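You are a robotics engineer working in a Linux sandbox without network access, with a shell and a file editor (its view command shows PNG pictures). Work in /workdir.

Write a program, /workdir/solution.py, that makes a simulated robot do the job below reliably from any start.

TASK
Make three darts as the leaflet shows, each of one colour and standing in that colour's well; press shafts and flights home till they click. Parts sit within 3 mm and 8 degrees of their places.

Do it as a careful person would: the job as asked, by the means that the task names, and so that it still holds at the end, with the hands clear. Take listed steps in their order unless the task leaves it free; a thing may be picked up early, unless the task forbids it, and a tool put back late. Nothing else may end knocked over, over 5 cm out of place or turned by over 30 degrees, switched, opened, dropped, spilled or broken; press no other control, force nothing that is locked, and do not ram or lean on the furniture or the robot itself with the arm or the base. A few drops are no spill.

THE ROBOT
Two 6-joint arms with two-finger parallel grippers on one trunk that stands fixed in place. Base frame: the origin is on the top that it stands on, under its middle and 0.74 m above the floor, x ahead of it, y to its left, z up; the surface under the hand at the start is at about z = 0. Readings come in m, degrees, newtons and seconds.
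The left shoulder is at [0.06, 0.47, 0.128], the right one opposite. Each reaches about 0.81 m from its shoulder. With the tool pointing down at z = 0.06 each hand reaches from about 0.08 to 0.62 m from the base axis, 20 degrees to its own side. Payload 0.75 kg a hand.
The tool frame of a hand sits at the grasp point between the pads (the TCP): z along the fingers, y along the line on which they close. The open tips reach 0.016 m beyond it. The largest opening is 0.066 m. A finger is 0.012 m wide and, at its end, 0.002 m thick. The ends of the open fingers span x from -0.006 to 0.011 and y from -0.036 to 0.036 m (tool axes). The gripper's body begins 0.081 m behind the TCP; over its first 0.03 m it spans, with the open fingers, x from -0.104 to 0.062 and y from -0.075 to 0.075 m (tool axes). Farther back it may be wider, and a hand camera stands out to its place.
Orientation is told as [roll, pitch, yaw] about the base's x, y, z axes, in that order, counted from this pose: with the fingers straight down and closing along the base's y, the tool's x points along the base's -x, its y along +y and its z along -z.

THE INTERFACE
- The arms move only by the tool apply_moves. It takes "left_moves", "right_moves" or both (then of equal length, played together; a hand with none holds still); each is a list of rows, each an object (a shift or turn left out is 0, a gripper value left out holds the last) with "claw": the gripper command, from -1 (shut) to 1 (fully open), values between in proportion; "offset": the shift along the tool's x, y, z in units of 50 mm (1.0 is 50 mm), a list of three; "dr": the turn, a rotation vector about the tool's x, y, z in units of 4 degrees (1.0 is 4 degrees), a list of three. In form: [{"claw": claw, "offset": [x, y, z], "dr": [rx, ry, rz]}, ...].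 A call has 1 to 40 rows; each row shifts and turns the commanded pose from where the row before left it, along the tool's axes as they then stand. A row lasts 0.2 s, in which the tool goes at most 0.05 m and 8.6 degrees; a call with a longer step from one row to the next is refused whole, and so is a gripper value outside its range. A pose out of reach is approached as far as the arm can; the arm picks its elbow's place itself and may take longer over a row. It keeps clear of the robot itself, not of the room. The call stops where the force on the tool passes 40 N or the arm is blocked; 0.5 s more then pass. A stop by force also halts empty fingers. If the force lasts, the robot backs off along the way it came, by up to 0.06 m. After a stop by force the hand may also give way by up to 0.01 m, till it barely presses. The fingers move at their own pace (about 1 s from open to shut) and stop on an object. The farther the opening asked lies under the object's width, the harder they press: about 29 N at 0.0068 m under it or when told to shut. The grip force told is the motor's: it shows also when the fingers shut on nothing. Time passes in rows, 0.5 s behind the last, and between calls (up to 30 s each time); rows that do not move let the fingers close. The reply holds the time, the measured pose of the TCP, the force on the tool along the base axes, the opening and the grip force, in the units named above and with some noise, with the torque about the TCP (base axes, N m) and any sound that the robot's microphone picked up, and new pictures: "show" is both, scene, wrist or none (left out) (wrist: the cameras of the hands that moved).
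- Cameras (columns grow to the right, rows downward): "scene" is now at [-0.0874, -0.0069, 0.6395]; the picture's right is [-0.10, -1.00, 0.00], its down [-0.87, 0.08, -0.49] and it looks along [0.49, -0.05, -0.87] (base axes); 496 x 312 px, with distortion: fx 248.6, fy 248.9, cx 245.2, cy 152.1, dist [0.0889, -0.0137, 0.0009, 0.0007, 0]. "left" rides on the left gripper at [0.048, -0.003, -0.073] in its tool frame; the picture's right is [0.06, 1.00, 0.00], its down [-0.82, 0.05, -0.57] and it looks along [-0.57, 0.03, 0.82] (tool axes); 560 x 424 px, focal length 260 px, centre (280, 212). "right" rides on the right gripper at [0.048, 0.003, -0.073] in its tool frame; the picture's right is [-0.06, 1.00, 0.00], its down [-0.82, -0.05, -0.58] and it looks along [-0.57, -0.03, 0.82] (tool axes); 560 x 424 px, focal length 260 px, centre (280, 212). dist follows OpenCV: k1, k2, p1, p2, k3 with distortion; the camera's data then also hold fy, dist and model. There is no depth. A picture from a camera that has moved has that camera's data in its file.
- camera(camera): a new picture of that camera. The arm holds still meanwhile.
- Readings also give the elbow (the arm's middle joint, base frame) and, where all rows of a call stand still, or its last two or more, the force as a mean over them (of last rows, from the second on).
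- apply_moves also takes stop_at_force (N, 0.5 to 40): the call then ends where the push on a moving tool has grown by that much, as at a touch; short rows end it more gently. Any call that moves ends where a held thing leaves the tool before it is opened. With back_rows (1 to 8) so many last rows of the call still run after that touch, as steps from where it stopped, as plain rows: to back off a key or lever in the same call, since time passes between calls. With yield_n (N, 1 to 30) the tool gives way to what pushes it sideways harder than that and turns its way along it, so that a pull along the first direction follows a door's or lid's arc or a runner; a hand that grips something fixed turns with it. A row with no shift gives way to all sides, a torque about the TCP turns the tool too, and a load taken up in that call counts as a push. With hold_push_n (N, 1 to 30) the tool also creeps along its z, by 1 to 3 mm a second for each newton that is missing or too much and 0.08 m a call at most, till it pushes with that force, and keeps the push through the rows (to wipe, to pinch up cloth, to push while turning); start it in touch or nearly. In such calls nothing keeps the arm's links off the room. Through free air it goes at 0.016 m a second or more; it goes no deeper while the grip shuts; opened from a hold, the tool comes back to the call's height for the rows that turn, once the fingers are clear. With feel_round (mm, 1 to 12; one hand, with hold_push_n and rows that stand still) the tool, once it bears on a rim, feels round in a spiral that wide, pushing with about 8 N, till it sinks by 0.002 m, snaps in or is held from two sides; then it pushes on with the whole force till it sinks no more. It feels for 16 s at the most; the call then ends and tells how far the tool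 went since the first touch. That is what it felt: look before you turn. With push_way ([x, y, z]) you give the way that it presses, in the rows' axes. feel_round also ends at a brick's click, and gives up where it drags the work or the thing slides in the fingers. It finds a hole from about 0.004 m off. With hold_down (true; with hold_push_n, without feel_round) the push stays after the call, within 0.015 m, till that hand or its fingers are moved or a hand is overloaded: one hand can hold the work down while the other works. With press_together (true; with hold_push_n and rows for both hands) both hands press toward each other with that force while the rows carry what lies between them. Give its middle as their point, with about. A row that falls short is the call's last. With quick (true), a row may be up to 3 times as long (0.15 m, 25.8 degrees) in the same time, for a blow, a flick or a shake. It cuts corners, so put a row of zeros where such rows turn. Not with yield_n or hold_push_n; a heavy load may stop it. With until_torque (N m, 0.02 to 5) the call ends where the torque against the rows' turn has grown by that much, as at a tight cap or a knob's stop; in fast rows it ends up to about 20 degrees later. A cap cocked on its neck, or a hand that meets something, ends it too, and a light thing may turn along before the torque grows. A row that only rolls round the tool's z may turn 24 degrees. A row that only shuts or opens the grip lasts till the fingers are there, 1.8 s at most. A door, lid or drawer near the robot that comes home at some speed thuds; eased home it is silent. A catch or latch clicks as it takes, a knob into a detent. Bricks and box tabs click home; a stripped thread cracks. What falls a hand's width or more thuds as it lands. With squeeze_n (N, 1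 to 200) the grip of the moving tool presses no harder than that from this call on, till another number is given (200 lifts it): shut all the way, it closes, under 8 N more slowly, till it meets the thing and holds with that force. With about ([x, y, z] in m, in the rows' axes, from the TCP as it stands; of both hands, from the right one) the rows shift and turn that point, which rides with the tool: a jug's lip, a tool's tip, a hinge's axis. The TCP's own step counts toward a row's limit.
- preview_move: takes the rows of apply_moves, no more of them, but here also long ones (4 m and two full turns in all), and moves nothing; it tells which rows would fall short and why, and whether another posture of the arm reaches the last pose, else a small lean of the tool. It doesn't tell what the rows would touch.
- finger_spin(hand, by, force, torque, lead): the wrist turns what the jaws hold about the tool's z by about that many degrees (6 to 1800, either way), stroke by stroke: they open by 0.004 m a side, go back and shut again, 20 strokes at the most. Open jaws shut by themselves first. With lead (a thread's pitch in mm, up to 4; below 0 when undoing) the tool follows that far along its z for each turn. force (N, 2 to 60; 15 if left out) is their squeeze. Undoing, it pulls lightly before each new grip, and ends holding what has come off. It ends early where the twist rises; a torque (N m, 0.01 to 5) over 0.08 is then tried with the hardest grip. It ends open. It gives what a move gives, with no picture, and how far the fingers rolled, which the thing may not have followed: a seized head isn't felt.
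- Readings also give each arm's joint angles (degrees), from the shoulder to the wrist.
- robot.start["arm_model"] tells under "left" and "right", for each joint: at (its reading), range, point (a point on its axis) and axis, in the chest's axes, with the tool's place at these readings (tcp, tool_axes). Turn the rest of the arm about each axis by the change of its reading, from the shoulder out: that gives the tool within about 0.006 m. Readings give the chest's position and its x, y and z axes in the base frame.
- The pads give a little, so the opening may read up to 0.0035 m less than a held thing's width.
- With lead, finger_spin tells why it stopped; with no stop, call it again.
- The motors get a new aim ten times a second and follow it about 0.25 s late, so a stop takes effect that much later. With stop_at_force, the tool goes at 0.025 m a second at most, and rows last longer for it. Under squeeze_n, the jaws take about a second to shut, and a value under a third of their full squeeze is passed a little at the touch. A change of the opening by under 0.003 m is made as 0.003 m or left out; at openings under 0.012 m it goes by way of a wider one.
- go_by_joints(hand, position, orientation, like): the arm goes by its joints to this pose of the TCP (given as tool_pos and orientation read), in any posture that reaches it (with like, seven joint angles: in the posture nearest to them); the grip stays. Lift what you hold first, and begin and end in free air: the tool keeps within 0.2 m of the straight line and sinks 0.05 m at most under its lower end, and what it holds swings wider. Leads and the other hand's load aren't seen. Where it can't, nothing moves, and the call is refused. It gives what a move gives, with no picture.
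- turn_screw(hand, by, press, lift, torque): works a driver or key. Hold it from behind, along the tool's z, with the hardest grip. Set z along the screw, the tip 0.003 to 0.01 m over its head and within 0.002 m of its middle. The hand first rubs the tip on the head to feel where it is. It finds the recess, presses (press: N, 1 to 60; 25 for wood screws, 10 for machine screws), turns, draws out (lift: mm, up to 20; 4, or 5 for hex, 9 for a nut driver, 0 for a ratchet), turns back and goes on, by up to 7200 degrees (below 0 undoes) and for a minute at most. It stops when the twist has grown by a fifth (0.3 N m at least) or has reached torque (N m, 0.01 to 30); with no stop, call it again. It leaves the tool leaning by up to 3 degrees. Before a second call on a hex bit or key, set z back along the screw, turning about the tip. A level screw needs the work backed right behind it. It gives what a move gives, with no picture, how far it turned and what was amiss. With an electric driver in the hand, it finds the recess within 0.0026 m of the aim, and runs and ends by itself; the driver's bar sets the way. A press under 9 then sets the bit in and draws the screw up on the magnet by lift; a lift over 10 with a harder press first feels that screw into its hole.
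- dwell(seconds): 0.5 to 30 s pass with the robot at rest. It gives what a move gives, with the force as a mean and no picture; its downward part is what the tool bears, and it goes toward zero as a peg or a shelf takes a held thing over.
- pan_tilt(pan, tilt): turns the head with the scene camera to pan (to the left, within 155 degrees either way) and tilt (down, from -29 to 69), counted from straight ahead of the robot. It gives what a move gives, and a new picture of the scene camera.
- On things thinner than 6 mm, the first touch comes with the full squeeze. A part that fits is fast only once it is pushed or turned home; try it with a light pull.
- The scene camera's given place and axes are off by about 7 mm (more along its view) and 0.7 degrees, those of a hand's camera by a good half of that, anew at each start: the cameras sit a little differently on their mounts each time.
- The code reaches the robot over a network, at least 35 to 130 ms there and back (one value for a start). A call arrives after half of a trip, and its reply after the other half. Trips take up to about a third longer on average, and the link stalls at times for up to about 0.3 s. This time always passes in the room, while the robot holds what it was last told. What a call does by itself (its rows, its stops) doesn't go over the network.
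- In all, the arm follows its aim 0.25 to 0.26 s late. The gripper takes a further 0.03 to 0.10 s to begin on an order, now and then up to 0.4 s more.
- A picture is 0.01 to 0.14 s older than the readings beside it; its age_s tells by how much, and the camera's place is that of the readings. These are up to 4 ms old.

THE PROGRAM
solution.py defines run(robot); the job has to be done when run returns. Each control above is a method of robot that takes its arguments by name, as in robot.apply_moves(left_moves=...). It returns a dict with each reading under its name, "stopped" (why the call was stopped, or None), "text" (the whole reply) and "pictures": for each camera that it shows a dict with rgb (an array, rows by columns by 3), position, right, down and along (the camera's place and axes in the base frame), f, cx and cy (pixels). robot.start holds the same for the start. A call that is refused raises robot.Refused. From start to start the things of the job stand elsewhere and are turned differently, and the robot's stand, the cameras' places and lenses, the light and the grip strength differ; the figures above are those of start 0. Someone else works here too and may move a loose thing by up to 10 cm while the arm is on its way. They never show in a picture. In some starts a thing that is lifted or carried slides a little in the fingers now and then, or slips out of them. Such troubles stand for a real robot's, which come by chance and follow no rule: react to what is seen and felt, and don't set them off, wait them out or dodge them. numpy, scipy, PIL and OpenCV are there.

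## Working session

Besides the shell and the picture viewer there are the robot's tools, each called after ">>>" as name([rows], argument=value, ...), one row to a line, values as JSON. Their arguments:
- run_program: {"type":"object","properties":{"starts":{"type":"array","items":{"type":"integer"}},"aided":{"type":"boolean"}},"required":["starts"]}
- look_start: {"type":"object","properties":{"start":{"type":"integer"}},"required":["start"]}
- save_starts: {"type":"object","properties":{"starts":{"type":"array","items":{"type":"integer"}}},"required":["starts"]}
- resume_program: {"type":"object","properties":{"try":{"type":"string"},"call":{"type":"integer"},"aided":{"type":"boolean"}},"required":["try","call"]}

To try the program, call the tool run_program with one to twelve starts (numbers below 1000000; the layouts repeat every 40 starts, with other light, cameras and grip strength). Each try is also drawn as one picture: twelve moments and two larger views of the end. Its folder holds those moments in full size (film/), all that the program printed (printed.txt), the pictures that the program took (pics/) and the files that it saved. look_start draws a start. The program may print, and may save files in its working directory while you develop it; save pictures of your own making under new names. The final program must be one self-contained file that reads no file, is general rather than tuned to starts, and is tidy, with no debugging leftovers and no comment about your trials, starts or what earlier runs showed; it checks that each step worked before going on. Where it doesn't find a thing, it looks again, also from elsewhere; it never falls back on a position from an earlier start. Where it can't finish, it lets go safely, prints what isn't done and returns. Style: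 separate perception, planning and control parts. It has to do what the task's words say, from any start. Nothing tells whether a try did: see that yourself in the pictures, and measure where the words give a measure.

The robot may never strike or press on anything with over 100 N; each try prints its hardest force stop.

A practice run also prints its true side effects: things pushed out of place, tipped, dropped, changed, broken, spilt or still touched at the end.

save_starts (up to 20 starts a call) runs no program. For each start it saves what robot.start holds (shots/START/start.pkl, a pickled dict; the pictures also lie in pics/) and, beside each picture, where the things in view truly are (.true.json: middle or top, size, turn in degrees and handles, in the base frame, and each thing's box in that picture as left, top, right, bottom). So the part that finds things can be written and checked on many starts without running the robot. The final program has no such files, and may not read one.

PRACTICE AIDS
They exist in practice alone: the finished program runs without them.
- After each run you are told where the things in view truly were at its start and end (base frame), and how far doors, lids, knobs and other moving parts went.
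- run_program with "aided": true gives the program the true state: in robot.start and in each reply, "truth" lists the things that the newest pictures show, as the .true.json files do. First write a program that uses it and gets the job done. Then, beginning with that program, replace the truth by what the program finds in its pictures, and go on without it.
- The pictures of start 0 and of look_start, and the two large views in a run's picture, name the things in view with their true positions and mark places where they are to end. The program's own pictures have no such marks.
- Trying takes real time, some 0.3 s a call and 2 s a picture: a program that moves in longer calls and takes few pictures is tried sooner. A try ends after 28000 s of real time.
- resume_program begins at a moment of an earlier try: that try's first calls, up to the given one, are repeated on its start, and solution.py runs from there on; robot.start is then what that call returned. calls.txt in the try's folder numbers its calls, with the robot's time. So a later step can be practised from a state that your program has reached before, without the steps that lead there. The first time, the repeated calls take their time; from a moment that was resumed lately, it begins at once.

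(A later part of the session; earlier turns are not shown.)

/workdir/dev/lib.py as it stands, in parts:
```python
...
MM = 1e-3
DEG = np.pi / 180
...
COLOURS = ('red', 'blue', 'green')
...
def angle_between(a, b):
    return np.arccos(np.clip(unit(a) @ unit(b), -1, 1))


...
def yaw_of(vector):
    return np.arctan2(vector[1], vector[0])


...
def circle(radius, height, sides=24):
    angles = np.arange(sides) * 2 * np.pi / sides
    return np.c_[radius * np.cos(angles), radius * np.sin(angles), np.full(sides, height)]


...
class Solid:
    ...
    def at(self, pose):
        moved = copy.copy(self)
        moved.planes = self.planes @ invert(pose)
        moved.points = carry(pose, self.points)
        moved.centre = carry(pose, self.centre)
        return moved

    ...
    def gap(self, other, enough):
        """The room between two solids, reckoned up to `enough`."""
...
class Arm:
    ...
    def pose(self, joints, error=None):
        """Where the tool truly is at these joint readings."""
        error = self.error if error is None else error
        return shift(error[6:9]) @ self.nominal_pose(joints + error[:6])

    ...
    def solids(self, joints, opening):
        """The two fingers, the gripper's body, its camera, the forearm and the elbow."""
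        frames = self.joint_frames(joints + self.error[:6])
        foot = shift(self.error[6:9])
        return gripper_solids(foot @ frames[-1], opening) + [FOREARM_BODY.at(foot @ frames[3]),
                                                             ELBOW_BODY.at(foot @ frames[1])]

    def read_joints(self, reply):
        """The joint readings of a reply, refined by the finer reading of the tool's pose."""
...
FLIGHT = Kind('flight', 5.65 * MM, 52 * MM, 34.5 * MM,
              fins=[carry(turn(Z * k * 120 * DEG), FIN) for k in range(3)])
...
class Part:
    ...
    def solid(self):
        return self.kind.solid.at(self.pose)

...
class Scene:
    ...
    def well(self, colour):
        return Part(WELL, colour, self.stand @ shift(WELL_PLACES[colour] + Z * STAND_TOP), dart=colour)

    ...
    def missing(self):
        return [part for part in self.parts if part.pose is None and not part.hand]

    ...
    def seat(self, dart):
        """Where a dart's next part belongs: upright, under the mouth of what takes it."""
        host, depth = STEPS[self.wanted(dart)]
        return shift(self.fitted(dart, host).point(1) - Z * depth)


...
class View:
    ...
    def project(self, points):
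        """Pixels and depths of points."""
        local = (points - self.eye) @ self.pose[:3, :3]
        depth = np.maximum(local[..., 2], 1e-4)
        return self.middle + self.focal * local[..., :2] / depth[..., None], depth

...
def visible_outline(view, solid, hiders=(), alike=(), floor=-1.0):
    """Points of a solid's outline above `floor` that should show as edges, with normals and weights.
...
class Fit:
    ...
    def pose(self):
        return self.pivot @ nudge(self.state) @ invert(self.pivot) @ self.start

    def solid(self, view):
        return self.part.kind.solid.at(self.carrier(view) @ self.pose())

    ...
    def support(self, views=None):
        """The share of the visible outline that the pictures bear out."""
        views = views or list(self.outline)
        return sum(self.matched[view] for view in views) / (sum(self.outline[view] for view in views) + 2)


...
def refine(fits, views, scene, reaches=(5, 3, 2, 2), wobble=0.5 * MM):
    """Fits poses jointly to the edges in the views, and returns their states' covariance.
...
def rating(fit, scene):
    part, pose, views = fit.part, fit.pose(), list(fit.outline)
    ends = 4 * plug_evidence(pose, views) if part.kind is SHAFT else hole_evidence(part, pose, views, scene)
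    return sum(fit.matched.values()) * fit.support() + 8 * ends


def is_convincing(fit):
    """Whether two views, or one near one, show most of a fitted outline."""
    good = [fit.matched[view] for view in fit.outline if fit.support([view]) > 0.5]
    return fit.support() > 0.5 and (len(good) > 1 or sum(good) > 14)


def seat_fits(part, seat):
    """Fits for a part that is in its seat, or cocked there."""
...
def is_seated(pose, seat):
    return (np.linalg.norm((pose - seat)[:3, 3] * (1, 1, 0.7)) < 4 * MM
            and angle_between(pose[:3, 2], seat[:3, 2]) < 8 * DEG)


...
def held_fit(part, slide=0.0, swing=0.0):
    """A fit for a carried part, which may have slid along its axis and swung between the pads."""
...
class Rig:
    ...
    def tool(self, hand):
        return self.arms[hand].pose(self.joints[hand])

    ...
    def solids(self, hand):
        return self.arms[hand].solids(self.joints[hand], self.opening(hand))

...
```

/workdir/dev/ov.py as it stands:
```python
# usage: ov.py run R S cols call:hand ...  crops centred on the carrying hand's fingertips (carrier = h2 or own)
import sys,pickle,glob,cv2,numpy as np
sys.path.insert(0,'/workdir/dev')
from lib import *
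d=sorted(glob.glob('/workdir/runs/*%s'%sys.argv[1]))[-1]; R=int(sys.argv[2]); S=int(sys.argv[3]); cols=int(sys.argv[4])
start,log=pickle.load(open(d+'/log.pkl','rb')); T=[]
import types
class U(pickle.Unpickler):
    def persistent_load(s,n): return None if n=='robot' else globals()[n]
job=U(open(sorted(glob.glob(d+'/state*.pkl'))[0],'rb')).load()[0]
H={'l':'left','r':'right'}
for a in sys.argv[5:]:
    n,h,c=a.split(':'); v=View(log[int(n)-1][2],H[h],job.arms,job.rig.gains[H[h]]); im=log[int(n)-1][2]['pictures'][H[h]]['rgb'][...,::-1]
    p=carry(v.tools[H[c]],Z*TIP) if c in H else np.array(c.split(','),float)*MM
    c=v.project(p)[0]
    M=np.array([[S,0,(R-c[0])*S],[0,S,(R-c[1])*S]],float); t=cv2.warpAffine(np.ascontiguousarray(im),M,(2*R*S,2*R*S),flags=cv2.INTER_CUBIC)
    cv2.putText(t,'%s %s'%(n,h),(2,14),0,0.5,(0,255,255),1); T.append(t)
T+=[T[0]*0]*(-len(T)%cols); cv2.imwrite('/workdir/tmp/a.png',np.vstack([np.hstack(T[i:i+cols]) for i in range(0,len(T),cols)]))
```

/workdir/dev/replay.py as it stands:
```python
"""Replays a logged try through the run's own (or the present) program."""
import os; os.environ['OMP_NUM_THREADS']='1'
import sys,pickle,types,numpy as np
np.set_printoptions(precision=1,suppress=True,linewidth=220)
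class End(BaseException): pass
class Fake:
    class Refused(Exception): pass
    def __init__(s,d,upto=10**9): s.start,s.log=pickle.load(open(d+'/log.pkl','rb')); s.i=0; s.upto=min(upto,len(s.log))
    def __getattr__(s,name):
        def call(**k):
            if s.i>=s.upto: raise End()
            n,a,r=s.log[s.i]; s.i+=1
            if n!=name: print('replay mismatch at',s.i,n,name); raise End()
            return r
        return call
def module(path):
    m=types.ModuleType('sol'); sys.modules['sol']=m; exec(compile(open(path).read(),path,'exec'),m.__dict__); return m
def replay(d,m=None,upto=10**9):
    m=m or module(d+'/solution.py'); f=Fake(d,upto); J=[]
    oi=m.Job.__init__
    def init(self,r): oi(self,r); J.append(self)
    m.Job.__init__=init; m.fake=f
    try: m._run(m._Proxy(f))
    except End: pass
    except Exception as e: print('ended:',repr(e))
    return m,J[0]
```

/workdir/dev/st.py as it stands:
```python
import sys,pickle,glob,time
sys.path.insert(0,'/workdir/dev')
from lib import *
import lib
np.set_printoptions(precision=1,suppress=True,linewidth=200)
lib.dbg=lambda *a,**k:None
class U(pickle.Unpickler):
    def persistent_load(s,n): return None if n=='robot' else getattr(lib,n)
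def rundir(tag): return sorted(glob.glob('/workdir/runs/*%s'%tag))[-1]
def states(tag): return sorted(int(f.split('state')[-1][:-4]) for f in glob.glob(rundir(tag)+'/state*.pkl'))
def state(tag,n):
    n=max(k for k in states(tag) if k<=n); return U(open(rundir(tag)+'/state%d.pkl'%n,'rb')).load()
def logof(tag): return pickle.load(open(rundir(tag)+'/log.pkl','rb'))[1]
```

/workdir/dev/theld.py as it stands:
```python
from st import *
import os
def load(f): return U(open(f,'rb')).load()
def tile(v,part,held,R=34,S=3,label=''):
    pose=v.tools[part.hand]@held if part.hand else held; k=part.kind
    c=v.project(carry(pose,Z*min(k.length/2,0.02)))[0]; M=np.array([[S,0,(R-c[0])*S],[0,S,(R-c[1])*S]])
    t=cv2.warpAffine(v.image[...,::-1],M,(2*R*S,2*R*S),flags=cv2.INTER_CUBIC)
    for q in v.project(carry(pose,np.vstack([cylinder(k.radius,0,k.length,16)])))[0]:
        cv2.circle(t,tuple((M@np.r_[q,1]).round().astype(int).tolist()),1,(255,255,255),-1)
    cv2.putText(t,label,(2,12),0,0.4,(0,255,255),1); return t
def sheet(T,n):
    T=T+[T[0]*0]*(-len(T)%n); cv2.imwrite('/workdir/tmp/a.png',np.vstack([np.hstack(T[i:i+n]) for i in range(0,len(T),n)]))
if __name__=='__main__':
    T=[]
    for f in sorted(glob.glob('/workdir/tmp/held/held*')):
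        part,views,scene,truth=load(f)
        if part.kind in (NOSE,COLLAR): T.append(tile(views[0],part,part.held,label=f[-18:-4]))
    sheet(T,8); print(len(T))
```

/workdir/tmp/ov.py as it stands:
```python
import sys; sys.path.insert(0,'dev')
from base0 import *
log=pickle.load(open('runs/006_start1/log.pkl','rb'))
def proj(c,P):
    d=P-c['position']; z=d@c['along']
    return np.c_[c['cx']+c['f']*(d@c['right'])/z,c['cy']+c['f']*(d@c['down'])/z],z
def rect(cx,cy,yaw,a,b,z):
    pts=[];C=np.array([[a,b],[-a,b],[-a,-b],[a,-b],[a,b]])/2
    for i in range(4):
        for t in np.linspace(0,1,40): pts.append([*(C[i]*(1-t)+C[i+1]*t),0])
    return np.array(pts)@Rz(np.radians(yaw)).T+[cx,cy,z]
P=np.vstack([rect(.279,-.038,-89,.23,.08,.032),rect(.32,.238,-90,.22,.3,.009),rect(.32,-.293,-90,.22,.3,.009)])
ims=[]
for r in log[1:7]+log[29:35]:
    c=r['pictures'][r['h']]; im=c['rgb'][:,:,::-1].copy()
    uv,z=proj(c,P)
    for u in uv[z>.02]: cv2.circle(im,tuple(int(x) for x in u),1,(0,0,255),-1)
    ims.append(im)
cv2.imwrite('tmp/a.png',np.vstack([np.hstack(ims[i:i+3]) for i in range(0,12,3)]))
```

```bash
cd /workdir; t(){ awk -v a=$2 -v b=$3 '$1+0>=a && $1+0<=b' runs/$1/trace.txt | grep -v support | cut -c1-150; echo; }; t 027_start2 66 96; t 027_start3 112 125;  t 027_start3 176 185
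```

```text
  67  86.5   travel left 2 [-39.5  50.4  48.9 -48.   89.1 103.2]
  69  91.5   line up [-0.   2.1 30.1] lean 1.4 sd [0.1 0.3] | err [-5.  -1.9 -0.2] t0 | err [-6.  -1.9  0.7] t0 REL [ 1.  -0.  -0.9]
  70  93.7    settle [-0.4  2.2  3.6]
  71  95.5    settle [0.  1.  0.8]
  72  97.3    settle [-0.3 -0.9 -0.9]
  73  99.1    settle [ 0.  -0.8 -0.7]
  74 100.9    settle [0.4 0.3 0.1]
  75 101.7   line up [0.2 0.3 4.1] lean 0.3 sd [0.1 0.2] | err [-5.7 -1.8 -0.3] t2 | err [-6.  -1.7  0.5] t0 REL [ 0.3 -0.2 -0.8]
  75 101.7 saved 75
  75 101.7    in [0.2 0.3 4.1] [1.2, 2.4, 2.5] 32.80 None
  76 103.2    in [ 1.4  0.8 -2.3] [0.4, 1.2, 3.3] 32.70 None
  77 104.2    in [ 1.8  0.9 -3.1] [-0.7, -0.4, 8.6] 33.10 None
  77 104.2   JAM green nose
  80 106.2   travel right 1 [ 70.5  20.2  91.3 -16.2  76.5 124.5]
  82 107.1   travel left 1 [-43.4  28.7  78.1 -47.3  59.  148. ]
  84 110.6   line up [-2.4  3.6 29.6] lean 0.6 sd [0.1 0.2] | err [-5.4 -1.6  0.1] t2 | err [-5.1 -1.7  0.4] t0 REL [-0.3  0.2 -0.3]
  85 112.8    settle [1.6 0.  3.8]
  86 114.6    settle [1.2 0.  1.3]
  87 116.4    settle [ 0.4 -0.5  0.6]
  88 117.2   line up [ 0.3 -0.5  4.5] lean 0.3 sd [0.1 0.2] | err [-5.7 -0.5 -0.4] t3 | err [-5.2 -1.4  0.1] t0 REL [-0.5  1.  -0.5]
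  88 117.2 saved 88
  88 117.2    in [ 0.3 -0.5  4.5] [0.1, 1.2, 3.4] 32.80 None
  89 118.7    in [-0.  -0.9 -3.3] [0.1, 2.0, 3.5] 32.70 None
  90 119.7    in [ 0.3 -0.5 -7.1] [-0.4, 1.5, 3.4] 32.90 None
  91 120.7    in [ 0.1 -0.5 -9.6] [0.5, 0.0, 4.5] 33.20 None
  92 121.7    in [ 0.3 -0.5 -9.6] [-1.6, 0.0, 9.3] 33.20 None
  96 125.7   placed green nose green  | err [-5.2 -1.   0.1] t0 | err [-5.2 -1.4  0.1] t0 REL [-0.   0.4 -0. ]
  96 125.7 saved 96

 113 152.7   travel right 1 [  25.6   23.7   98.3   52.8   71.4 -117.3]
 115 154.8   line up [-1.4 -0.2 26.1] lean 3.2 sd [0.4 0.4] | err [-1.  -1.5  2.3] t0 | err [-0.  -1.7  1.3] t0 REL [-0.9  0.2  1.1]
 116 156.9    settle [1.8 0.1 0.9]
 117 158.6    settle [ 0.8  1.4 -0.8]
 118 160.4    settle [ 0.7  0.5 -1.1]
 119 162.1    settle [ 0.7 -0.6  0.2]
 120 163.8    settle [-0.4 -0.2 -1.3]
 121 164.6   line up [-0.6 -0.   2.7] lean 0.6 sd [0.3 0.3] | err [-0.3 -2.   2.1] t3 | err [ 0.4 -1.8  1.4] t0 REL [-0.7 -0.1  0.7]
 121 164.6 saved 121
 121 164.6    in [-0.6 -0.   2.7] [2.3, -3.6, 1.9] 33.50 None
 122 166.0    in [-0.4 -0.4 -1.1] [1.3, -0.9, 4.0] 32.60 None
 123 167.0    in [-0.1 -0.4 -1.4] [1.0, -0.6, 10.6] 33.40 None
 123 167.0   JAM blue nose
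 125 168.7 SETBACK blue nose the blue nose cannot be put in place as it is held

 176 227.2   travel left 2 [-58.4  25.8  80.5  -1.6  74.6 -24.1]
 178 229.0   travel right 2 [ 70.3  -0.1 114.1  -8.2  34.1  17.2]
 180 234.2   line up [ 2.3 -0.4 36.3] lean 1.6 sd [0.3 0.3] | err [ 0.  -1.9  0.6] t1 | err [ 1.1 -2.3  0.3] t0 REL [-1.1  0.4  0.3]
 181 236.6    settle [-0.4 -0.3  0.1]
 182 237.3   line up [-0.2 -0.3  3.8] lean 1.4 sd [0.3 0.3] | err [-0.7 -2.1  1.4] t1 | err [ 1.  -2.5  0.5] t0 REL [-1.6  0.5  0.8]
 182 237.3 saved 182
 182 237.3    in [-0.2 -0.3  3.8] [-0.2, 1.4, 1.4] 33.60 None
 183 238.8    in [-0.2 -1.1 -1.2] [0.3, 0.0, 8.5] 33.20 None
 183 238.8   JAM red nose
 185 240.5 SETBACK red nose the red nose cannot be put in place as it is held
```

```bash
cd /workdir; t(){ awk -v a=$2 -v b=$3 '$1+0>=a && $1+0<=b' runs/$1/trace.txt | cut -c1-150; echo; }; t 027_start3 421 456; t 027_start2 352 373 | grep -v support; t 027_start5 385 400| grep -v support;  t 027_start5 432 446
```

```text
 421 575.4   placed brass collar red  | err [-0.6 -1.7 -1.4] t0 | err [-0.4 -1.6 -0.7] t0 REL [-0.2 -0.1 -0.8]
 421 575.4 saved 421
 421 575.4 green flight by right cost 6.0 tilt 76.00
 421 575.4 SETBACK green flight the left hand finds no clear way
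 424 580.2 saved 424
 424 580.2 green flight by right cost 6.0 tilt 76.00
 425 580.2   travel left 1 [-22. -10.  94.   0.  92.   0.]
 427 583.8   travel right 2 [54.4 44.6 51.4  3.6 72.7 37.1]
 429 588.1   pick correction [ 0.6  0.1 -0.4] [-2.8 -0.3  0.2]
 431 591.1    settle [-1.3 -0.  -3.2]
 432 592.8    settle [-0.3  1.4  0.4]
 433 594.6    settle [-0.5 -0.9 -0.2]
 434 595.7   grip 10.20 32.80
 436 596.9   travel right 1 [  67.   -12.5  135.  -137.6   23.3  -34.2]
 438 603.4   travel left 2 [-71.7   6.7  96.8   7.8  46.2 -12.1]
 441 607.8   travel right 1 [  66.1  -13.7  131.7 -117.4   14.5  -55.1]
 443 609.1   travel left 1 [-72.    7.   97.5   8.2  45.2 -12.7]
 445 610.9     support green flight 0.55 [16, 70] [0.3 0.3 0.7] [-0.1  0.5 -0.1]
 445 610.9     support green shaft 0.98 [29, 72] [-0.4  1.1  0.2] [ 0.2 -0.2  0. ]
 445 610.9   line up [-0.2 -0.3 29.1] lean 0.2 sd [0.2 0.4] | err [-9.4 -6.1  2.6] t17 | err [-0.2 -1.6 -0.6] t0 REL [-9.2 -4.5  3.1]
 446 613.2    settle [0.3 0.3 0.6]
 447 613.9     support green flight 0.49 [18, 70, 15, 61] [0.3 0.4 1. ] [-0.1  0.5 -0.6]
 447 613.9     support green shaft 0.95 [28, 72, 27, 72] [-0.4  1.4  0.2] [ 0.2 -0.2  0. ]
 447 613.9   line up [ 0.5 -0.2  4.4] lean 0.1 sd [0.1 0.3] | err [-8.7 -6.8  2.9] t17 | err [-0.2 -1.3 -0.5] t0 REL [-8.5 -5.5  3.4]
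 447 613.9 saved 447
 447 613.9    in [ 0.5 -0.2  4.4] [1.9, -0.2, 2.0] 33.20 None
 448 615.4    in [ 1.6 -0.1 -1. ] [1.8, -1.2, 4.8] 33.20 None
 449 616.3    in [ 2.1  0.2 -3.4] [0.6, 0.2, 5.7] 33.00 None
 449 616.3    in [ 2.1  0.2 -3.4] [0.6, 0.2, 5.7] 33.00 None
 450 617.0    in [ 2.4 -1.  -3.7] [-0.5, 0.6, 5.9] 33.00 None
 451 617.8    in [ 1.3 -0.4 -3.8] [1.1, 1.0, 8.8] 33.80 None
 452 618.8    in [-0.2  0.1 -4. ] [0.5, -1.5, 14.0] 32.70 None
 454 620.3     support green flight 0.50 [20, 69] [-1.  -0.1 -1.1] [-0.2 -1.6  0.3]
 454 620.3     support green shaft 0.95 [66] [ 1.   0.4 -0. ] [ 0.7  0.5 -0. ]
 454 620.3   entered? [-0.6  2.3 -1.5] | err [-9.4 -7.1  5.7] t30 | err [ 0.3 -1.6 -0.5] t0 REL [-9.7 -5.4  6.2]
 454 620.3    in [-0.6  2.3 -1.5] [0.8, -1.0, -0.3] 33.00 None
 454 620.3   JAM green flight

 352 517.0   line up [-0.6 -0.9  3.9] lean 1.2 sd [0.1 0.5] | err [-7.1 -0.6  2.8] t4 | err [-6.5 -1.1 -0.4] t0 REL [-0.6  0.5  3.2]
 353 517.0   travel left 1 [-34.   32.9  59.5 -47.5  97.8 101.9]
 355 521.2   line up [ 0.1 -1.3  2.9] lean 1.5 sd [0.1 0.3] | err [-6.5 -0.8  1. ] t4 | err [-6.7 -0.8 -0.2] t0 REL [ 0.1 -0.   1.2]
 356 523.1    settle [-1.5  0.6  3.2]
 357 524.9    settle [-0.3  0.3  1.2]
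 358 525.7   line up [-0.2  0.2  4.7] lean 0.3 sd [0.1 0.2] | err [-5.8 -1.3  1. ] t3 | err [-6.8 -0.7  0. ] t0 REL [ 1.  -0.6  1. ]
 358 525.7 saved 358
 358 525.7    in [-0.2  0.2  4.7] [0.1, 1.3, 3.7] 32.60 None
 359 527.4    in [-0.2 -0.2 -4.4] [2.4, 3.1, 3.8] 33.60 None
 361 529.7    in [ -0.5   0.3 -10.1] [1.7, 3.9, 3.3] 6.00 None
 362 531.3    in [ -0.4   0.2 -17.9] [-0.1, -0.2, 3.0] 5.40 None
 363 533.0    in [ -0.1   0.2 -35.2] [0.2, 1.9, 2.7] 4.80 None
 364 534.2    in [ -0.2   0.8 -54.3] [0.9, 1.2, 3.2] 5.20 None
 365 535.0    in [ -0.2   0.9 -63.1] [0.4, 1.8, 2.9] 5.80 None
 366 535.8    in [ -0.6   0.3 -66.5] [0.7, 2.0, 3.2] 5.40 None
 370 539.9   placed brass collar None  | err [-4.6  0.1  0.3] t0 | err [-6.8 -0.7  0. ] t0 REL [2.3 0.8 0.2]
 370 539.9 SETBACK blue collar the brass collar did not end in its place
 373 543.2 saved 373
 373 543.2 brass collar by right cost 2.3 tilt 0.00

 385 586.4    settle [ 0.7 -0.7  1. ]
 386 588.2    settle [-0.  -0.2 -0.8]
 387 589.0   line up [-1.5 -1.3  2.3] lean 15.2 sd [0.2 0.2] | err [-0.2  0.7 -1.2] t42 | err [0.3 1.2 0.4] t0 REL [-0.5 -0.5 -1.6]
 388 591.7    settle [-0.2  1.4 -0.8]
 389 593.5    settle [-0.4 -1.   0.4]
 390 595.2    settle [-1.5  0.  -1. ]
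 391 597.0    settle [-1.1 -0.3 -0.7]
 392 598.8    settle [ 0.1 -0.3  1.3]
 393 599.6   line up [ 0.4 -0.5 28.4] lean 4.1 sd [0.1 0.2] | err [ 0.6  1.  -2. ] t27 | err [0.5 1.8 0.4] t0 REL [ 0.1 -0.8 -2.4]
 394 601.7    settle [ 0.2 -0.5  0.7]
 395 603.5    settle [ 0.7 -1.   0.4]
 396 605.3    settle [-0.1 -0.2  0.8]
 397 606.1   line up [-0.5 -0.2  4.6] lean 1.4 sd [0.1 0.2] | err [ 0.1  0.4 -0.8] t31 | err [0.6 1.9 0.3] t0 REL [-0.5 -1.4 -1.2]
 397 606.1 saved 397
 397 606.1    in [-0.5 -0.2  4.6] [0.8, -0.2, 2.0] 33.40 None
 398 607.6    in [-0.9 -0.5  0.2] [0.8, -0.1, 5.4] 32.60 None
 399 608.6    in [-0.6 -1.2  0. ] [1.3, -1.6, 7.0] 33.10 None
 399 608.6   JAM brass collar

 432 650.0   placed brass collar red  | err [ 0.7  2.1 -1.6] t0 | err [ 0.8  2.2 -0.8] t0 REL [-0.1 -0.  -0.8]
 432 650.0 saved 432
 432 650.0 green flight DETOUR 8.15 0.99 False
 433 650.0   travel right 2 [ 50.4 -18.2 140.6  -6.7  72.8  62.5]
 435 656.4   pick correction [ 0.2 -0.2 -0.4] [-0.1  0.5 -0. ]
 437 659.5    settle [ 1.6  0.1 -0.7]
 438 661.2    settle [ 1.3 -0.7  0.4]
 439 663.0    settle [-0.4  0.5  0. ]
 440 664.2   grip 11.40 33.00
 441 665.2 SETBACK green flight a move was stopped: stopped in row 2 (right hand): the force on the tool passed its limit at 40 N (the readings are fr
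 444 667.8 saved 444
 445 667.8   travel right 2 [ 40.2  -1.2 135.4 115.7  63.9  39. ]
 446 670.4 SETBACK green flight a move was stopped: stopped in row 6 (right hand): the held thing left the tool; the commanded pose is now the measure
```

```bash
cd /workdir; dev/py dev/ov.py 027_start3 90 2 4 440:r:r 440:l:r 445:r:r 445:l:r; cp tmp/a.png tmp/a1.png; awk '$1+0>=369 && $1+0<=387' runs/027_start5/trace.txt | cut -c1-150; dev/py dev/ov.py 027_start5 45 4 4 364:l:l 387:l:l 387:r:l 397:r:l;  python -c "
import cv2,numpy as np
cv2.imwrite('tmp/a.png',np.vstack([cv2.imread('tmp/a1.png'),cv2.imread('tmp/a.png')]))"
```

```text
 369 562.0   grip 13.50 32.80
 371 563.2   travel left 2 [-46.7  23.   73.8 -42.8  94.7 103.7]
 373 567.0   travel right 1 [ 43.7  17.   91.7  58.7  73.5 -47.8]
 376 571.5   travel left 2 [-37.3  25.4  96.5 -80.9  94.2 122. ]
 378 574.2   travel right 1 [ 42.6  35.5  60.9  54.1  97.4 -48. ]
 380 576.7     support brass collar 0.59 [41, 12] [0.7 0.  0.5] [ 0.   0.9 -0.4]
 380 576.7     support red shaft 0.97 [19, 84] [-0.8 -0.2  1. ] [0.5 0.3 0. ]
 380 576.7   line up [-0.5  0.4 32.2] lean 1.7 sd [0.1 0.3] | err [-0.2  0.7 -0.4] t40 | err [0.1 1.9 0.1] t0 REL [-0.4 -1.2 -0.6]
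 381 579.1    settle [-1.9  1.8 -0.9]
 382 581.0    settle [ 1.4  1.1 -1. ]
 383 582.8    settle [ 1.3  1.1 -0.7]
 384 584.6    settle [0.9 0.7 0.6]
 385 586.4    settle [ 0.7 -0.7  1. ]
 386 588.2    settle [-0.  -0.2 -0.8]
 387 589.0     support brass collar 0.55 [18, 13, 15, 13] [1.3 0.  0.6] [ -0.  -14.3   0.1]
 387 589.0     support red shaft 0.96 [20, 84, 48, 81] [-0.4 -1.2  1.3] [0.2 0.  0. ]
 387 589.0   line up [-1.5 -1.3  2.3] lean 15.2 sd [0.2 0.2] | err [-0.2  0.7 -1.2] t42 | err [0.3 1.2 0.4] t0 REL [-0.5 -0.5 -1.6]
```

View /workdir/tmp/a.png

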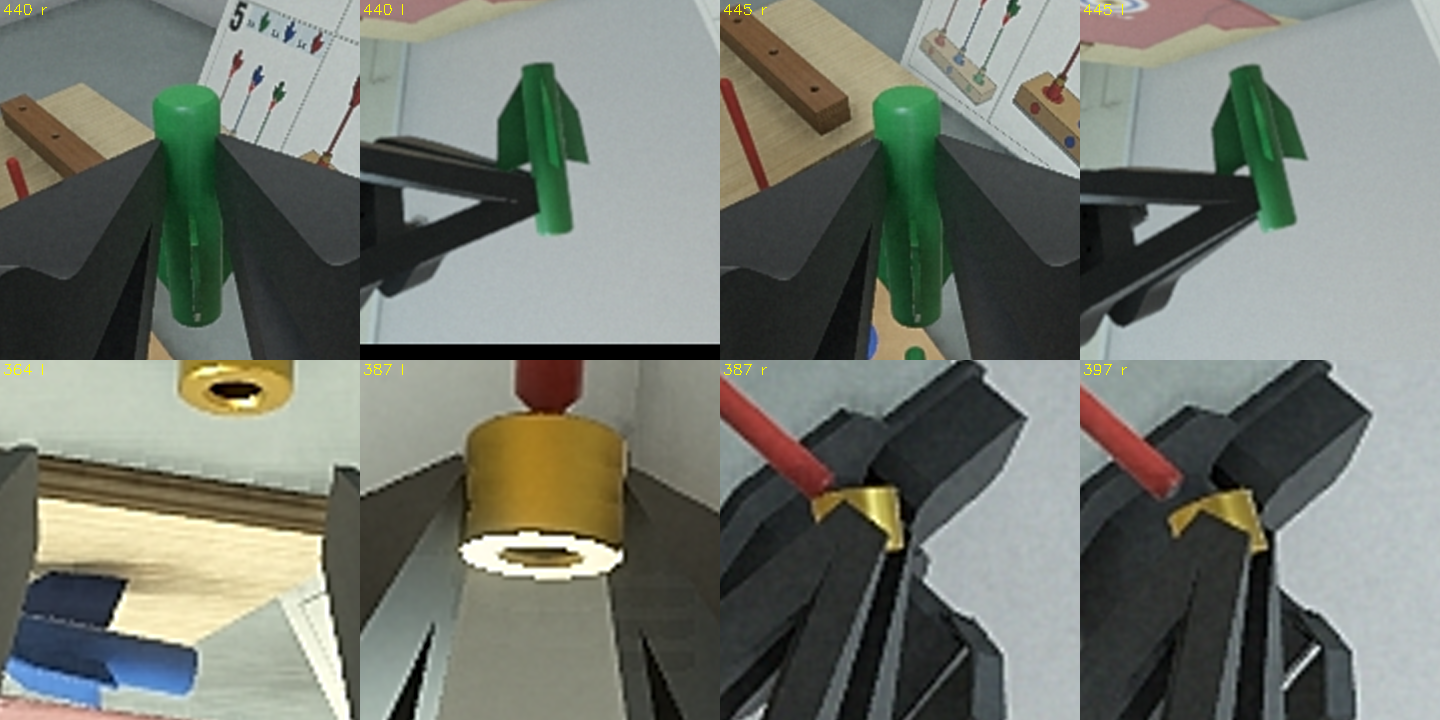

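```bash
cd /workdir; cat dev/harvest.py dev/rerun.py; 
```

```text
# harvest.py tag upto : replays a run and dumps the arguments of measure_held and of the seat checks
import sys,glob,copy,pickle
sys.path.insert(0,'/workdir/dev')
from replay import *
tag=sys.argv[1]; d=sorted(glob.glob('/workdir/runs/*%s'%tag))[-1]
m=module(d+'/solution.py')
def dump(kind,*a):
    scene=a[-1]; keep=[p.views for p in scene.parts]
    for p in scene.parts: p.views=[]
    m._P(open('/workdir/tmp/held/%s_%s_%04d.pkl'%(kind,tag,m.fake.i),'wb')).dump(a+(m.fake.log[m.fake.i-1][2].get('truth'),))
    for p,v in zip(scene.parts,keep): p.views=v
mh=m.measure_held; fp=m.find_parts
def mh2(part,views,scene): dump('held',part,views,scene); return mh(part,views,scene)
def fp2(scene,views):
    if len(views)==2 and views[0].hand!=views[1].hand: dump('seat',views,scene)
    return fp(scene,views)
m.measure_held=mh2; m.find_parts=fp2
replay(d,m,int(sys.argv[2]))
# replays a run with the present sources (only valid while the motions stay the same) and prints matching trace lines
import sys,glob,subprocess
sys.path.insert(0,'/workdir/dev')
from replay import *
d=sorted(glob.glob('/workdir/runs/*%s*'%sys.argv[1]))[-1]
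src=open(d+'/solution.py').read().split('# ---------------- development only')[0] if len(sys.argv)>3 and sys.argv[3]=='own' else open('/workdir/dev/lib.py').read()
open('/workdir/tmp/cur.py','w').write(src+open('/workdir/dev/tail.py').read())
m,job=replay(d,module('/workdir/tmp/cur.py'))
import re
for l in m._OUT:
    if re.search(sys.argv[2],l): print(l[:200])
```

```bash
cd /workdir; (dev/py dev/harvest.py 027_start3 456 >/dev/null 2>&1; dev/py dev/harvest.py 027_start6 520 > /dev/null 2>&1) & (dev/py dev/harvest.py 027_start5 432 >/dev/null 2>&1;  dev/py dev/harvest.py 027_start2 412 >/dev/null 2>&1); wait; ls tmp/held | grep 027 | tr '\n' ' '; cat > tmp/g.py <<'E'
from theld import *
T=[]
for f in sys.argv[1:]:
    part,views,scene,truth=load('/workdir/tmp/held/held_%s.pkl'%f); h0=part.held; tool=views[0].tools[part.hand]
    print(f,[ (t['tilt']) for t in truth if part.kind.name in t['name'] and np.linalg.norm(np.array(t['centre'])-tool[:3,3])<0.06],'believed',angle_between((tool@h0)[:3,2],Z)/DEG)
    res=[]
    for sl in (0,5,-5):
      for sw in (0,9,-9,18,-18,28,-28,40,-40,52,-52):
        fit=held_fit(part,sl*MM,sw*DEG); refine([fit],views,scene,(7,4,3,2))
        res.append((sum(fit.matched.values())*fit.support(),sl,sw,fit))
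    res.sort(key=lambda r:-r[0])
    for m,sl,sw,fit in res[:4]+[r for r in res if r[1]==0 and r[2]==0]: print('  %.1f'%m,sl,sw,'sup %.2f'%fit.support(),[round(fit.matched[v]) for v in views],[round(fit.outline[v]) for v in views],'tilt %.1f'%(angle_between((tool@fit.pose())[:3,2],Z)/DEG),fit.state[:3]/MM,fit.state[3:]/DEG)
    for v in views:
        for h in (h0,res[0][3].pose()):
            so=part.kind.solid.at(tool@h); c=v.project(so.centre)[0]; R,S=(90,2) if part.kind is FLIGHT else (45,4)
            M=np.array([[S,0,(R-c[0])*S],[0,S,(R-c[1])*S]]); t=cv2.warpAffine(v.image[...,::-1],M,(2*R*S,2*R*S),flags=cv2.INTER_CUBIC)
            for q in v.project(visible_outline(v,so)[0])[0]: cv2.circle(t,tuple((M@np.r_[q,1]).round().astype(int).tolist()),1,(255,255,255),-1)
            T.append(t)
sheet(T,4)
E
dev/py tmp/g.py 027_start3_0440 027_start5_0375
```

```text
held_024_start7_0273.pkl held_026_start0_0273.pkl held_027_start2_0069.pkl held_027_start2_0084.pkl held_027_start2_0138.pkl held_027_start2_0164.pkl held_027_start2_0179.pkl held_027_start2_0211.pkl held_027_start2_0241.pkl held_027_start2_0276.pkl held_027_start2_0308.pkl held_027_start2_0345.pkl held_027_start2_0387.pkl held_027_start3_0091.pkl held_027_start3_0115.pkl held_027_start3_0153.pkl held_027_start3_0180.pkl held_027_start3_0212.pkl held_027_start3_0238.pkl held_027_start3_0268.pkl held_027_start3_0296.pkl held_027_start3_0328.pkl held_027_start3_0357.pkl held_027_start3_0364.pkl held_027_start3_0397.pkl held_027_start3_0440.pkl held_027_start3_0445.pkl held_027_start3_0454.pkl held_027_start5_0090.pkl held_027_start5_0118.pkl held_027_start5_0146.pkl held_027_start5_0160.pkl held_027_start5_0188.pkl held_027_start5_0227.pkl held_027_start5_0262.pkl held_027_start5_0295.pkl held_027_start5_0333.pkl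 held_027_start5_0375.pkl held_027_start5_0380.pkl held_027_start5_0408.pkl held_027_start5_0415.pkl held_027_start6_0078.pkl held_027_start6_0130.pkl held_027_start6_0157.pkl held_027_start6_0189.pkl held_027_start6_0228.pkl held_027_start6_0258.pkl held_027_start6_0286.pkl held_027_start6_0321.pkl held_027_start6_0375.pkl held_027_start6_0405.pkl held_027_start6_0444.pkl held_027_start6_0492.pkl seat_026_start2_0270.pkl seat_026_start3_0277.pkl seat_027_start2_0096.pkl seat_027_start2_0148.pkl seat_027_start2_0197.pkl seat_027_start2_0331.pkl seat_027_start2_0370.pkl seat_027_start2_0411.pkl seat_027_start3_0103.pkl seat_027_start3_0168.pkl seat_027_start3_0224.pkl seat_027_start3_0345.pkl seat_027_start3_0385.pkl seat_027_start3_0421.pkl seat_027_start5_0106.pkl seat_027_start5_0130.pkl seat_027_start5_0173.pkl seat_027_start5_0316.pkl seat_027_start5_0359.pkl seat_027_start5_0432.pkl seat_027_start6_0089.pkl seat_027_start6_0145.pkl seat_027_start6_0175.pkl seat_027_start6_0306.pkl seat_027_start6_0337.pkl seat_027_start6_0390.pkl 027_start3_0440 [8] believed 2.0805853421517533
  28.0 0 9 sup 0.56 [7, 43] [15, 73] tilt 8.5 [-0.7  0.2  1.9] [  0.6  -2.5 -30.8]
  24.4 0 18 sup 0.53 [3, 43] [13, 71] tilt 10.0 [-1.1  0.1  2. ] [  0.3 -10.9 -30.4]
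  22.3 5 18 sup 0.51 [4, 40] [13, 71] tilt 11.2 [ 0.1  0.  -2.6] [ -0.2  -9.8 -30.2]
  22.2 5 -9 sup 0.50 [19, 25] [23, 65] tilt 3.6 [-7.2  0.5 -1.6] [ 0.2  3.4 13.9]
  14.4 0 0 sup 0.41 [11, 25] [20, 65] tilt 1.8 [-6.4  0.5  1.6] [-0.6 -3.8 10.4]
027_start5_0375 [1] believed 0.609144122434588
  31.6 5 -18 sup 0.89 [27, 9] [28, 10] tilt 2.6 [ 3.2 -0.1  3.2] [ 0.1 20.1 -0.1]
  30.8 5 9 sup 0.90 [27, 8] [28, 9] tilt 4.4 [ 3.3 -0.1  3. ] [ 0.  -5.1 -0. ]
  22.5 0 40 sup 0.69 [26, 7] [34, 11] tilt 42.7 [-1.  -0.1  1.4] [-0.   2.2 -0.2]
  22.2 0 28 sup 0.69 [26, 7] [34, 11] tilt 40.6 [-0.9 -0.1  1.1] [ 0.  12.1 -0.3]
  17.9 0 0 sup 0.84 [15, 7] [16, 8] tilt 0.6 [-0.3 -0.1  0.5] [ 0.  -0.9 -0. ]
```

View /workdir/tmp/a.png

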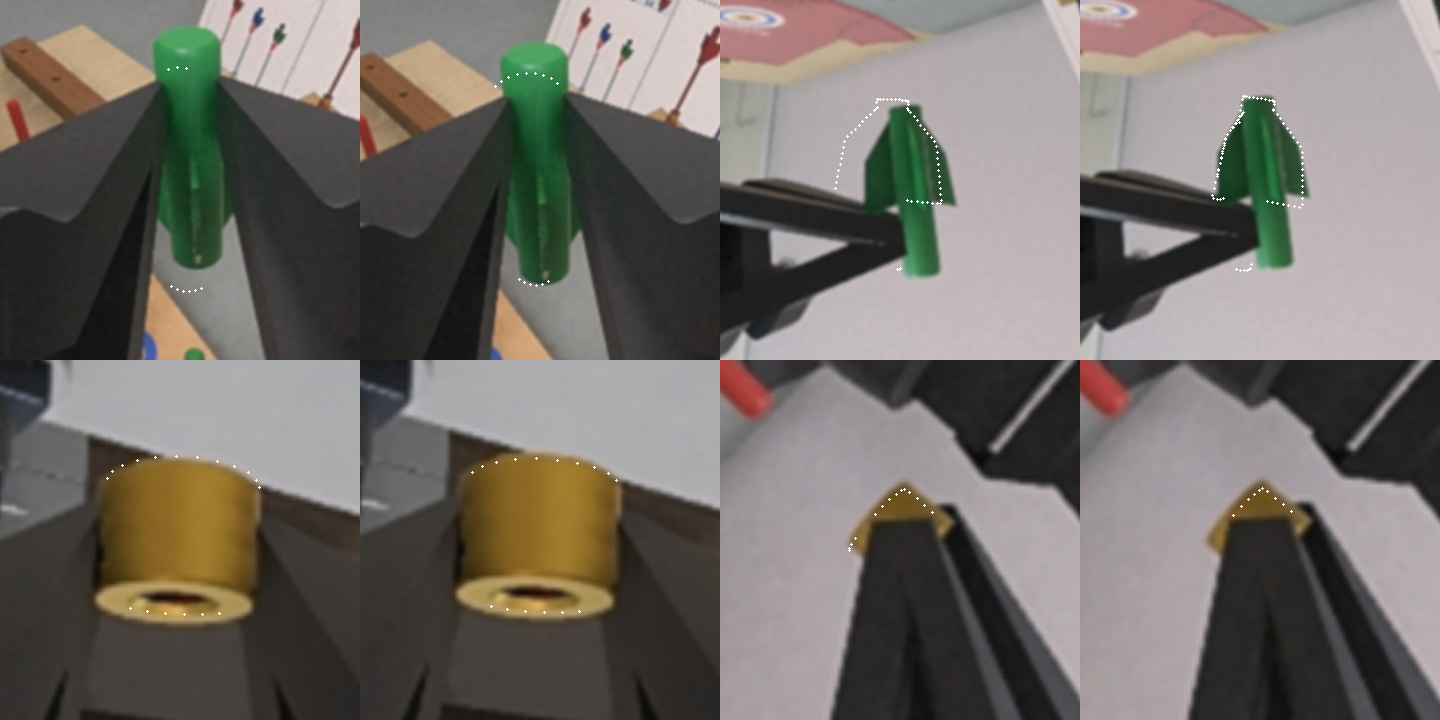

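```bash
cd /workdir; cat > tmp/g2.py <<'E'
from st import *
L=logof('027_start5')
for n in range(435,447):
    name,k,r=L[n-1]
    if name=='apply_moves':
        t=[x for x in r.get('truth',[]) if x['name']=='green dart flight']
        print(n,len(k.get('right_moves',[])),r['right_tool_pos'],r['right_contact_force'],r['right_opening'],r['right_joint angles'],r['stopped'] and r['stopped'][:30],t and (t[0]['centre'],t[0]['tilt']))
job=state('027_start5',444)[0]
for n in (440,441):
    j=job.arms['right'].read_joints(L[n-1][2]); S=job.arms['right'].solids(j,0.011); sc=job.scene
    print([ [round(s.gap(o,0.1)/MM) for o in sc.fixtures] for s in S]); print(job.arms['right'].pose(j)[:3]*[1,1,1,1000])
print(sc.boards[1][:3,3],yaw_of(sc.boards[1][:,0])/DEG)
cv2.imwrite('tmp/a.png',L[434][2]['pictures']['right']['rgb'][...,::-1])
E
dev/py tmp/g2.py; ls runs/027_start5/film
```

```text
435 1 [0.1784, -0.3601, 0.0802] [3.9, 3.3, 0.8] 0.0258 [50.6, -19.6, 0.0, 141.4, -6.5, 73.0, 62.5] None ([0.183, -0.372, 0.023], 84)
436 3 [0.1762, -0.3641, 0.0452] [0.4, -0.4, 3.1] 0.0258 [50.0, -14.4, 0.0, 145.4, -6.7, 64.8, 62.5] None ([0.183, -0.372, 0.023], 84)
437 6 [0.1781, -0.3684, 0.0347] [-0.4, 0.8, 5.0] 0.0258 [48.6, -13.1, 0.0, 146.9, -7.1, 61.7, 61.8] None ([0.182, -0.376, 0.022], 84)
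438 6 [0.1778, -0.3692, 0.0358] [0.0, 0.9, 3.0] 0.0258 [48.7, -13.4, 0.0, 146.9, -7.1, 62.0, 61.7] None ([0.181, -0.378, 0.016], 87)
439 6 [0.1761, -0.368, 0.0354] [-0.3, 0.9, 4.2] 0.0258 [49.3, -13.4, 0.0, 147.0, -7.0, 62.0, 62.3] None ([0.181, -0.377, 0.016], 87)
440 1 [0.1768, -0.3716, 0.0357] [-0.6, -2.9, 15.3] 0.0114 [49.1, -13.5, 0.0, 147.1, -7.7, 62.4, 63.9] None ([0.182, -0.375, 0.016], 87)
441 3 [0.1767, -0.3695, 0.041] [0.3, 1.0, 3.3] 0.0093 [49.3, -14.5, 0.0, 146.6, -7.3, 63.5, 63.9] stopped in row 2 (right hand): ([0.183, -0.371, 0.019], 82)
442 0 [0.1767, -0.3695, 0.041] [1.1, 0.8, 3.5] 0.0093 [49.4, -14.5, 0.0, 146.6, -7.4, 63.5, 63.9] None ([0.183, -0.371, 0.019], 82)
443 1 [0.1768, -0.3697, 0.041] [-2.6, -0.2, 3.1] 0.0093 [49.3, -14.5, 0.0, 146.6, -7.3, 63.5, 63.7] None ([0.183, -0.371, 0.019], 82)
444 2 [0.1773, -0.3718, 0.0556] [0.7, 1.0, -4.6] 0.0093 [48.7, -17.0, 0.0, 145.3, -7.1, 67.6, 62.3] None ([0.183, -0.373, 0.034], 81)
446 18 [0.1397, -0.3007, 0.1062] [0.0, -0.6, 0.8] 0.0 [48.1, -17.5, 0.0, 135.5, 15.9, 78.3, 57.9] stopped in row 6 (right hand): ([0.059, -0.354, 0.026], 25)
[[100, 54, 100, 100, 100, 100, 29], [100, 47, 100, 100, 100, 100, 34], [100, 53, 100, 100, 100, 100, 16], [100, 88, 100, 100, 100, 100, 48], [100, 100, 100, 100, 100, 100, 53], [100, 100, 100, 100, 100, 100, 100]]
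[[  -1.     0.2   -0.1  172.9]
 [   0.2    0.9   -0.3 -369.2]
 [   0.1   -0.3   -1.    35.4]]
[[100, 55, 100, 100, 100, 100, 31], [100, 50, 100, 100, 100, 100, 34], [100, 59, 100, 100, 100, 100, 20], [100, 89, 100, 100, 100, 100, 48], [100, 100, 100, 100, 100, 100, 57], [100, 100, 100, 100, 100, 100, 100]]
[[  -1.     0.2   -0.1  172.8]
 [   0.2    0.9   -0.2 -367. ]
 [   0.1   -0.3   -1.    40.7]]
[ 0.3 -0.3  0. ] 0.07807970494129989
00_0s.png
01_40s.png
02_91s.png
03_127s.png
04_188s.png
05_263s.png
06_417s.png
07_574s.png
08_707s.png
09_828s.png
10_1019s.png
11_1145s.png
```

View /workdir/tmp/a.png

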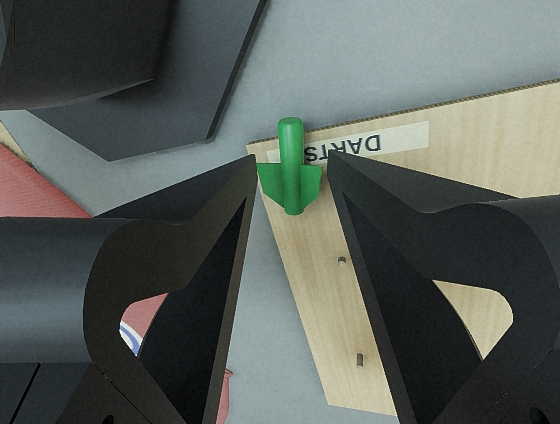

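```bash
cd /workdir; cat > tmp/g3.py <<'E'
from theld import *
T=[]
for f in sorted(glob.glob('/workdir/tmp/held/seat*')):
    views,scene,truth=load(f); part=[p for p in scene.missing() if p.last is not None][0]
    dart=min(COLOURS,key=lambda d:np.linalg.norm((scene.well(d).pose[:3,3]-part.last)[:2])); seat=scene.seat(dart)
    fits=seat_fits(part,seat)
    for fit in fits: refine([fit],views,scene)
    fit=fits[0]; r=[rating(x,scene) for x in fits]
    print(f[-19:-4],part.kind.name[0],'sup %.2f'%fit.support(),[(round(fit.matched[v]),round(fit.outline[v])) for v in views],is_convincing(fit),is_seated(fit.pose(),seat),fit.state[:3]/MM,fit.state[3:]/DEG,'%.2f'%(max(r)/r[0]))
    if not is_convincing(fit) or '0370' in f:
        for v in views: T.append(tile(v,part,fit.pose(),label=f[-12:-4]))
sheet(T,6)
E
dev/py tmp/g3.py
```

```text
026_start0_0079 n sup 0.89 [(46, 52), (19, 19)] True True [-0.3  0.7 -1.3] [ 1.   0.1 -0. ] 1.00
026_start0_0108 n sup 0.75 [(26, 38), (26, 30)] True True [-0.7 -0.5  0.2] [-0.5 -0.8  0. ] 1.00
026_start0_0134 n sup 0.50 [(18, 38), (17, 30)] False True [-0.6  0.4 -0.2] [-1.2 -0.9 -0. ] 1.00
026_start0_0223 n sup 0.71 [(30, 38), (20, 30)] True True [ 0.1  0.1 -0. ] [-2.3 -0.7 -0. ] 1.00
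026_start0_0366 c sup 0.64 [(20, 38), (27, 34)] True True [-1.2 -0.3 -0.1] [ 0.7 -0.4 -0. ] 1.00
026_start0_0397 c sup 0.74 [(37, 45), (12, 20)] True True [ 0.4 -0.8  1. ] [-1.3 -3.6 -0. ] 1.00
026_start0_0535 c sup 0.73 [(34, 42), (17, 25)] True True [-0.1 -0.  -0.5] [0.7 0.1 0. ] 1.00
026_start2_0091 n sup 0.77 [(42, 56), (28, 33)] True True [ 0.1 -0.6 -0.4] [ 0.3 -1.6 -0. ] 1.00
026_start2_0117 n sup 0.94 [(27, 28), (23, 23)] True True [-1.2 -0.6 -0.5] [0.3 0.3 0. ] 1.04
026_start2_0148 n sup 0.79 [(29, 38), (16, 16)] True True [-0.7 -1.3  0.5] [-0.9  1.2  0. ] 1.00
026_start2_0270 c sup 0.76 [(38, 48), (0, 0)] True True [-0.2 -0.5  1.1] [ 0.5 -0.6  0. ] 1.00
026_start3_0277 n sup 0.94 [(25, 26), (22, 22)] True True [-0.9  0.  -0.8] [-0.4  0.5  0. ] 1.05
026_start3_0302 n sup 0.96 [(38, 38), (16, 16)] True True [-0.3  0.1  0.1] [ 0.4 -1.4  0. ] 1.00
026_start3_0331 n sup 0.90 [(34, 38), (19, 19)] True True [-0.1 -1.2 -1.3] [-0.9 -1.1 -0. ] 1.00
026_start3_0457 c sup 0.81 [(33, 37), (23, 30)] True True [ 0.9  0.1 -0.1] [0.7 0.4 0. ] 1.00
026_start6_0083 n sup 0.77 [(44, 56), (24, 31)] True True [ 0.2 -0.1 -0.4] [-0.3 -0.5  0. ] 1.16
026_start6_0514 n sup 0.61 [(22, 40), (23, 30)] True True [-0.9 -0.8 -1.6] [-2.1  0.2 -0. ] 1.00
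026_start6_0628 c sup 0.79 [(50, 61), (0, 0)] True True [ 0.2 -0.1  0.9] [ 0.4 -0.2  0. ] 1.00
026_start6_0678 c sup 0.57 [(34, 58), (0, 0)] True True [ 0.5 -1.2  1.4] [1.4 0.3 0. ] 1.00
027_start2_0096 n sup 0.63 [(39, 57), (16, 30)] True True [0.5 1.1 0.3] [ 0.6 -0.2 -0. ] 1.06
027_start2_0148 n sup 0.94 [(27, 28), (23, 23)] True True [-0.7 -0.6 -0.3] [0.7 0.1 0. ] 1.00
027_start2_0197 n sup 0.84 [(43, 52), (15, 15)] True True [-1.1 -0.8 -0.3] [-0.2  0.6 -0. ] 1.00
027_start2_0331 c sup 0.81 [(35, 41), (17, 21)] True True [-0.   0.9  0.6] [-0.5 -1.3  0. ] 1.00
027_start2_0370 c sup 0.84 [(41, 47), (23, 27)] True False [1.9 0.5 1.1] [ -1.2 -10.1  -0. ] 1.00
027_start2_0411 c sup 0.90 [(16, 16), (2, 2)] True True [-1.  -0.5 -3.3] [ 0.8 -1.   0. ] 1.00
027_start3_0103 n sup 0.94 [(25, 26), (20, 20)] True True [ 0.   0.6 -1.4] [-0.3 -0.5  0. ] 1.00
027_start3_0168 n sup 0.93 [(36, 38), (14, 14)] True True [-0.5  0.4 -0.7] [ 0.1 -0.7  0. ] 1.00
027_start3_0224 n sup 0.81 [(29, 38), (17, 17)] True True [-0.8 -1.4 -0.3] [-2.2  1.3 -0. ] 1.00
027_start3_0345 c sup 0.71 [(30, 35), (14, 25)] True True [-0.3  0.6  0.5] [-0.3 -2.3  0. ] 1.00
027_start3_0385 c sup 0.80 [(26, 29), (23, 30)] True True [-0.  -0.1  0.7] [-0.2 -1.2 -0. ] 1.00
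027_start3_0421 c sup 0.70 [(27, 39), (16, 20)] True True [ 0.9 -0.2 -0.2] [-0.5 -1.6  0. ] 1.00
027_start5_0106 n sup 0.94 [(24, 25), (20, 20)] True True [ 0.8 -1.  -1. ] [-0.3  0.6  0. ] 1.09
027_start5_0130 n sup 0.63 [(20, 38), (15, 15)] True True [ 0.1 -1.  -0.5] [-0.8  1.9  0. ] 1.00
027_start5_0173 n sup 0.76 [(25, 39), (27, 27)] True True [1.1 1.1 0.3] [ 2.3 -3.  -0. ] 1.00
027_start5_0316 c sup 0.74 [(35, 42), (14, 21)] True True [-0.   1.2  0.4] [0.1 0.5 0. ] 1.00
027_start5_0359 c sup 0.66 [(29, 45), (29, 42)] True True [-1.1  0.3  0.3] [-1.   2.8 -0. ] 1.00
027_start5_0432 c sup 0.80 [(40, 44), (29, 41)] True True [-0.3 -0.5  0.8] [ 1.2 -2.1  0. ] 1.00
027_start6_0089 n sup 0.83 [(44, 55), (20, 20)] True True [ 0.4  0.4 -1.3] [-0.5 -1.9  0. ] 1.14
027_start6_0145 n sup 0.94 [(26, 27), (22, 22)] True True [-0.1  0.5 -1.3] [ 0.6  0.4 -0. ] 1.00
027_start6_0175 n sup 0.61 [(22, 40), (23, 30)] True True [ 0.1 -1.4 -0.7] [-1.8  1.1  0. ] 1.00
027_start6_0306 c sup 0.85 [(38, 43), (36, 42)] True True [-0.5  0.1  0.7] [ 0.5 -0.8  0. ] 1.00
027_start6_0337 c sup 0.65 [(28, 50), (32, 41)] True True [-0.6 -0.6  0.9] [ 0.5  4.5 -0. ] 1.00
027_start6_0390 c sup 0.82 [(25, 27), (35, 44)] True True [-0.2 -0.4  0.3] [-0.1 -1.7 -0. ] 1.00
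```

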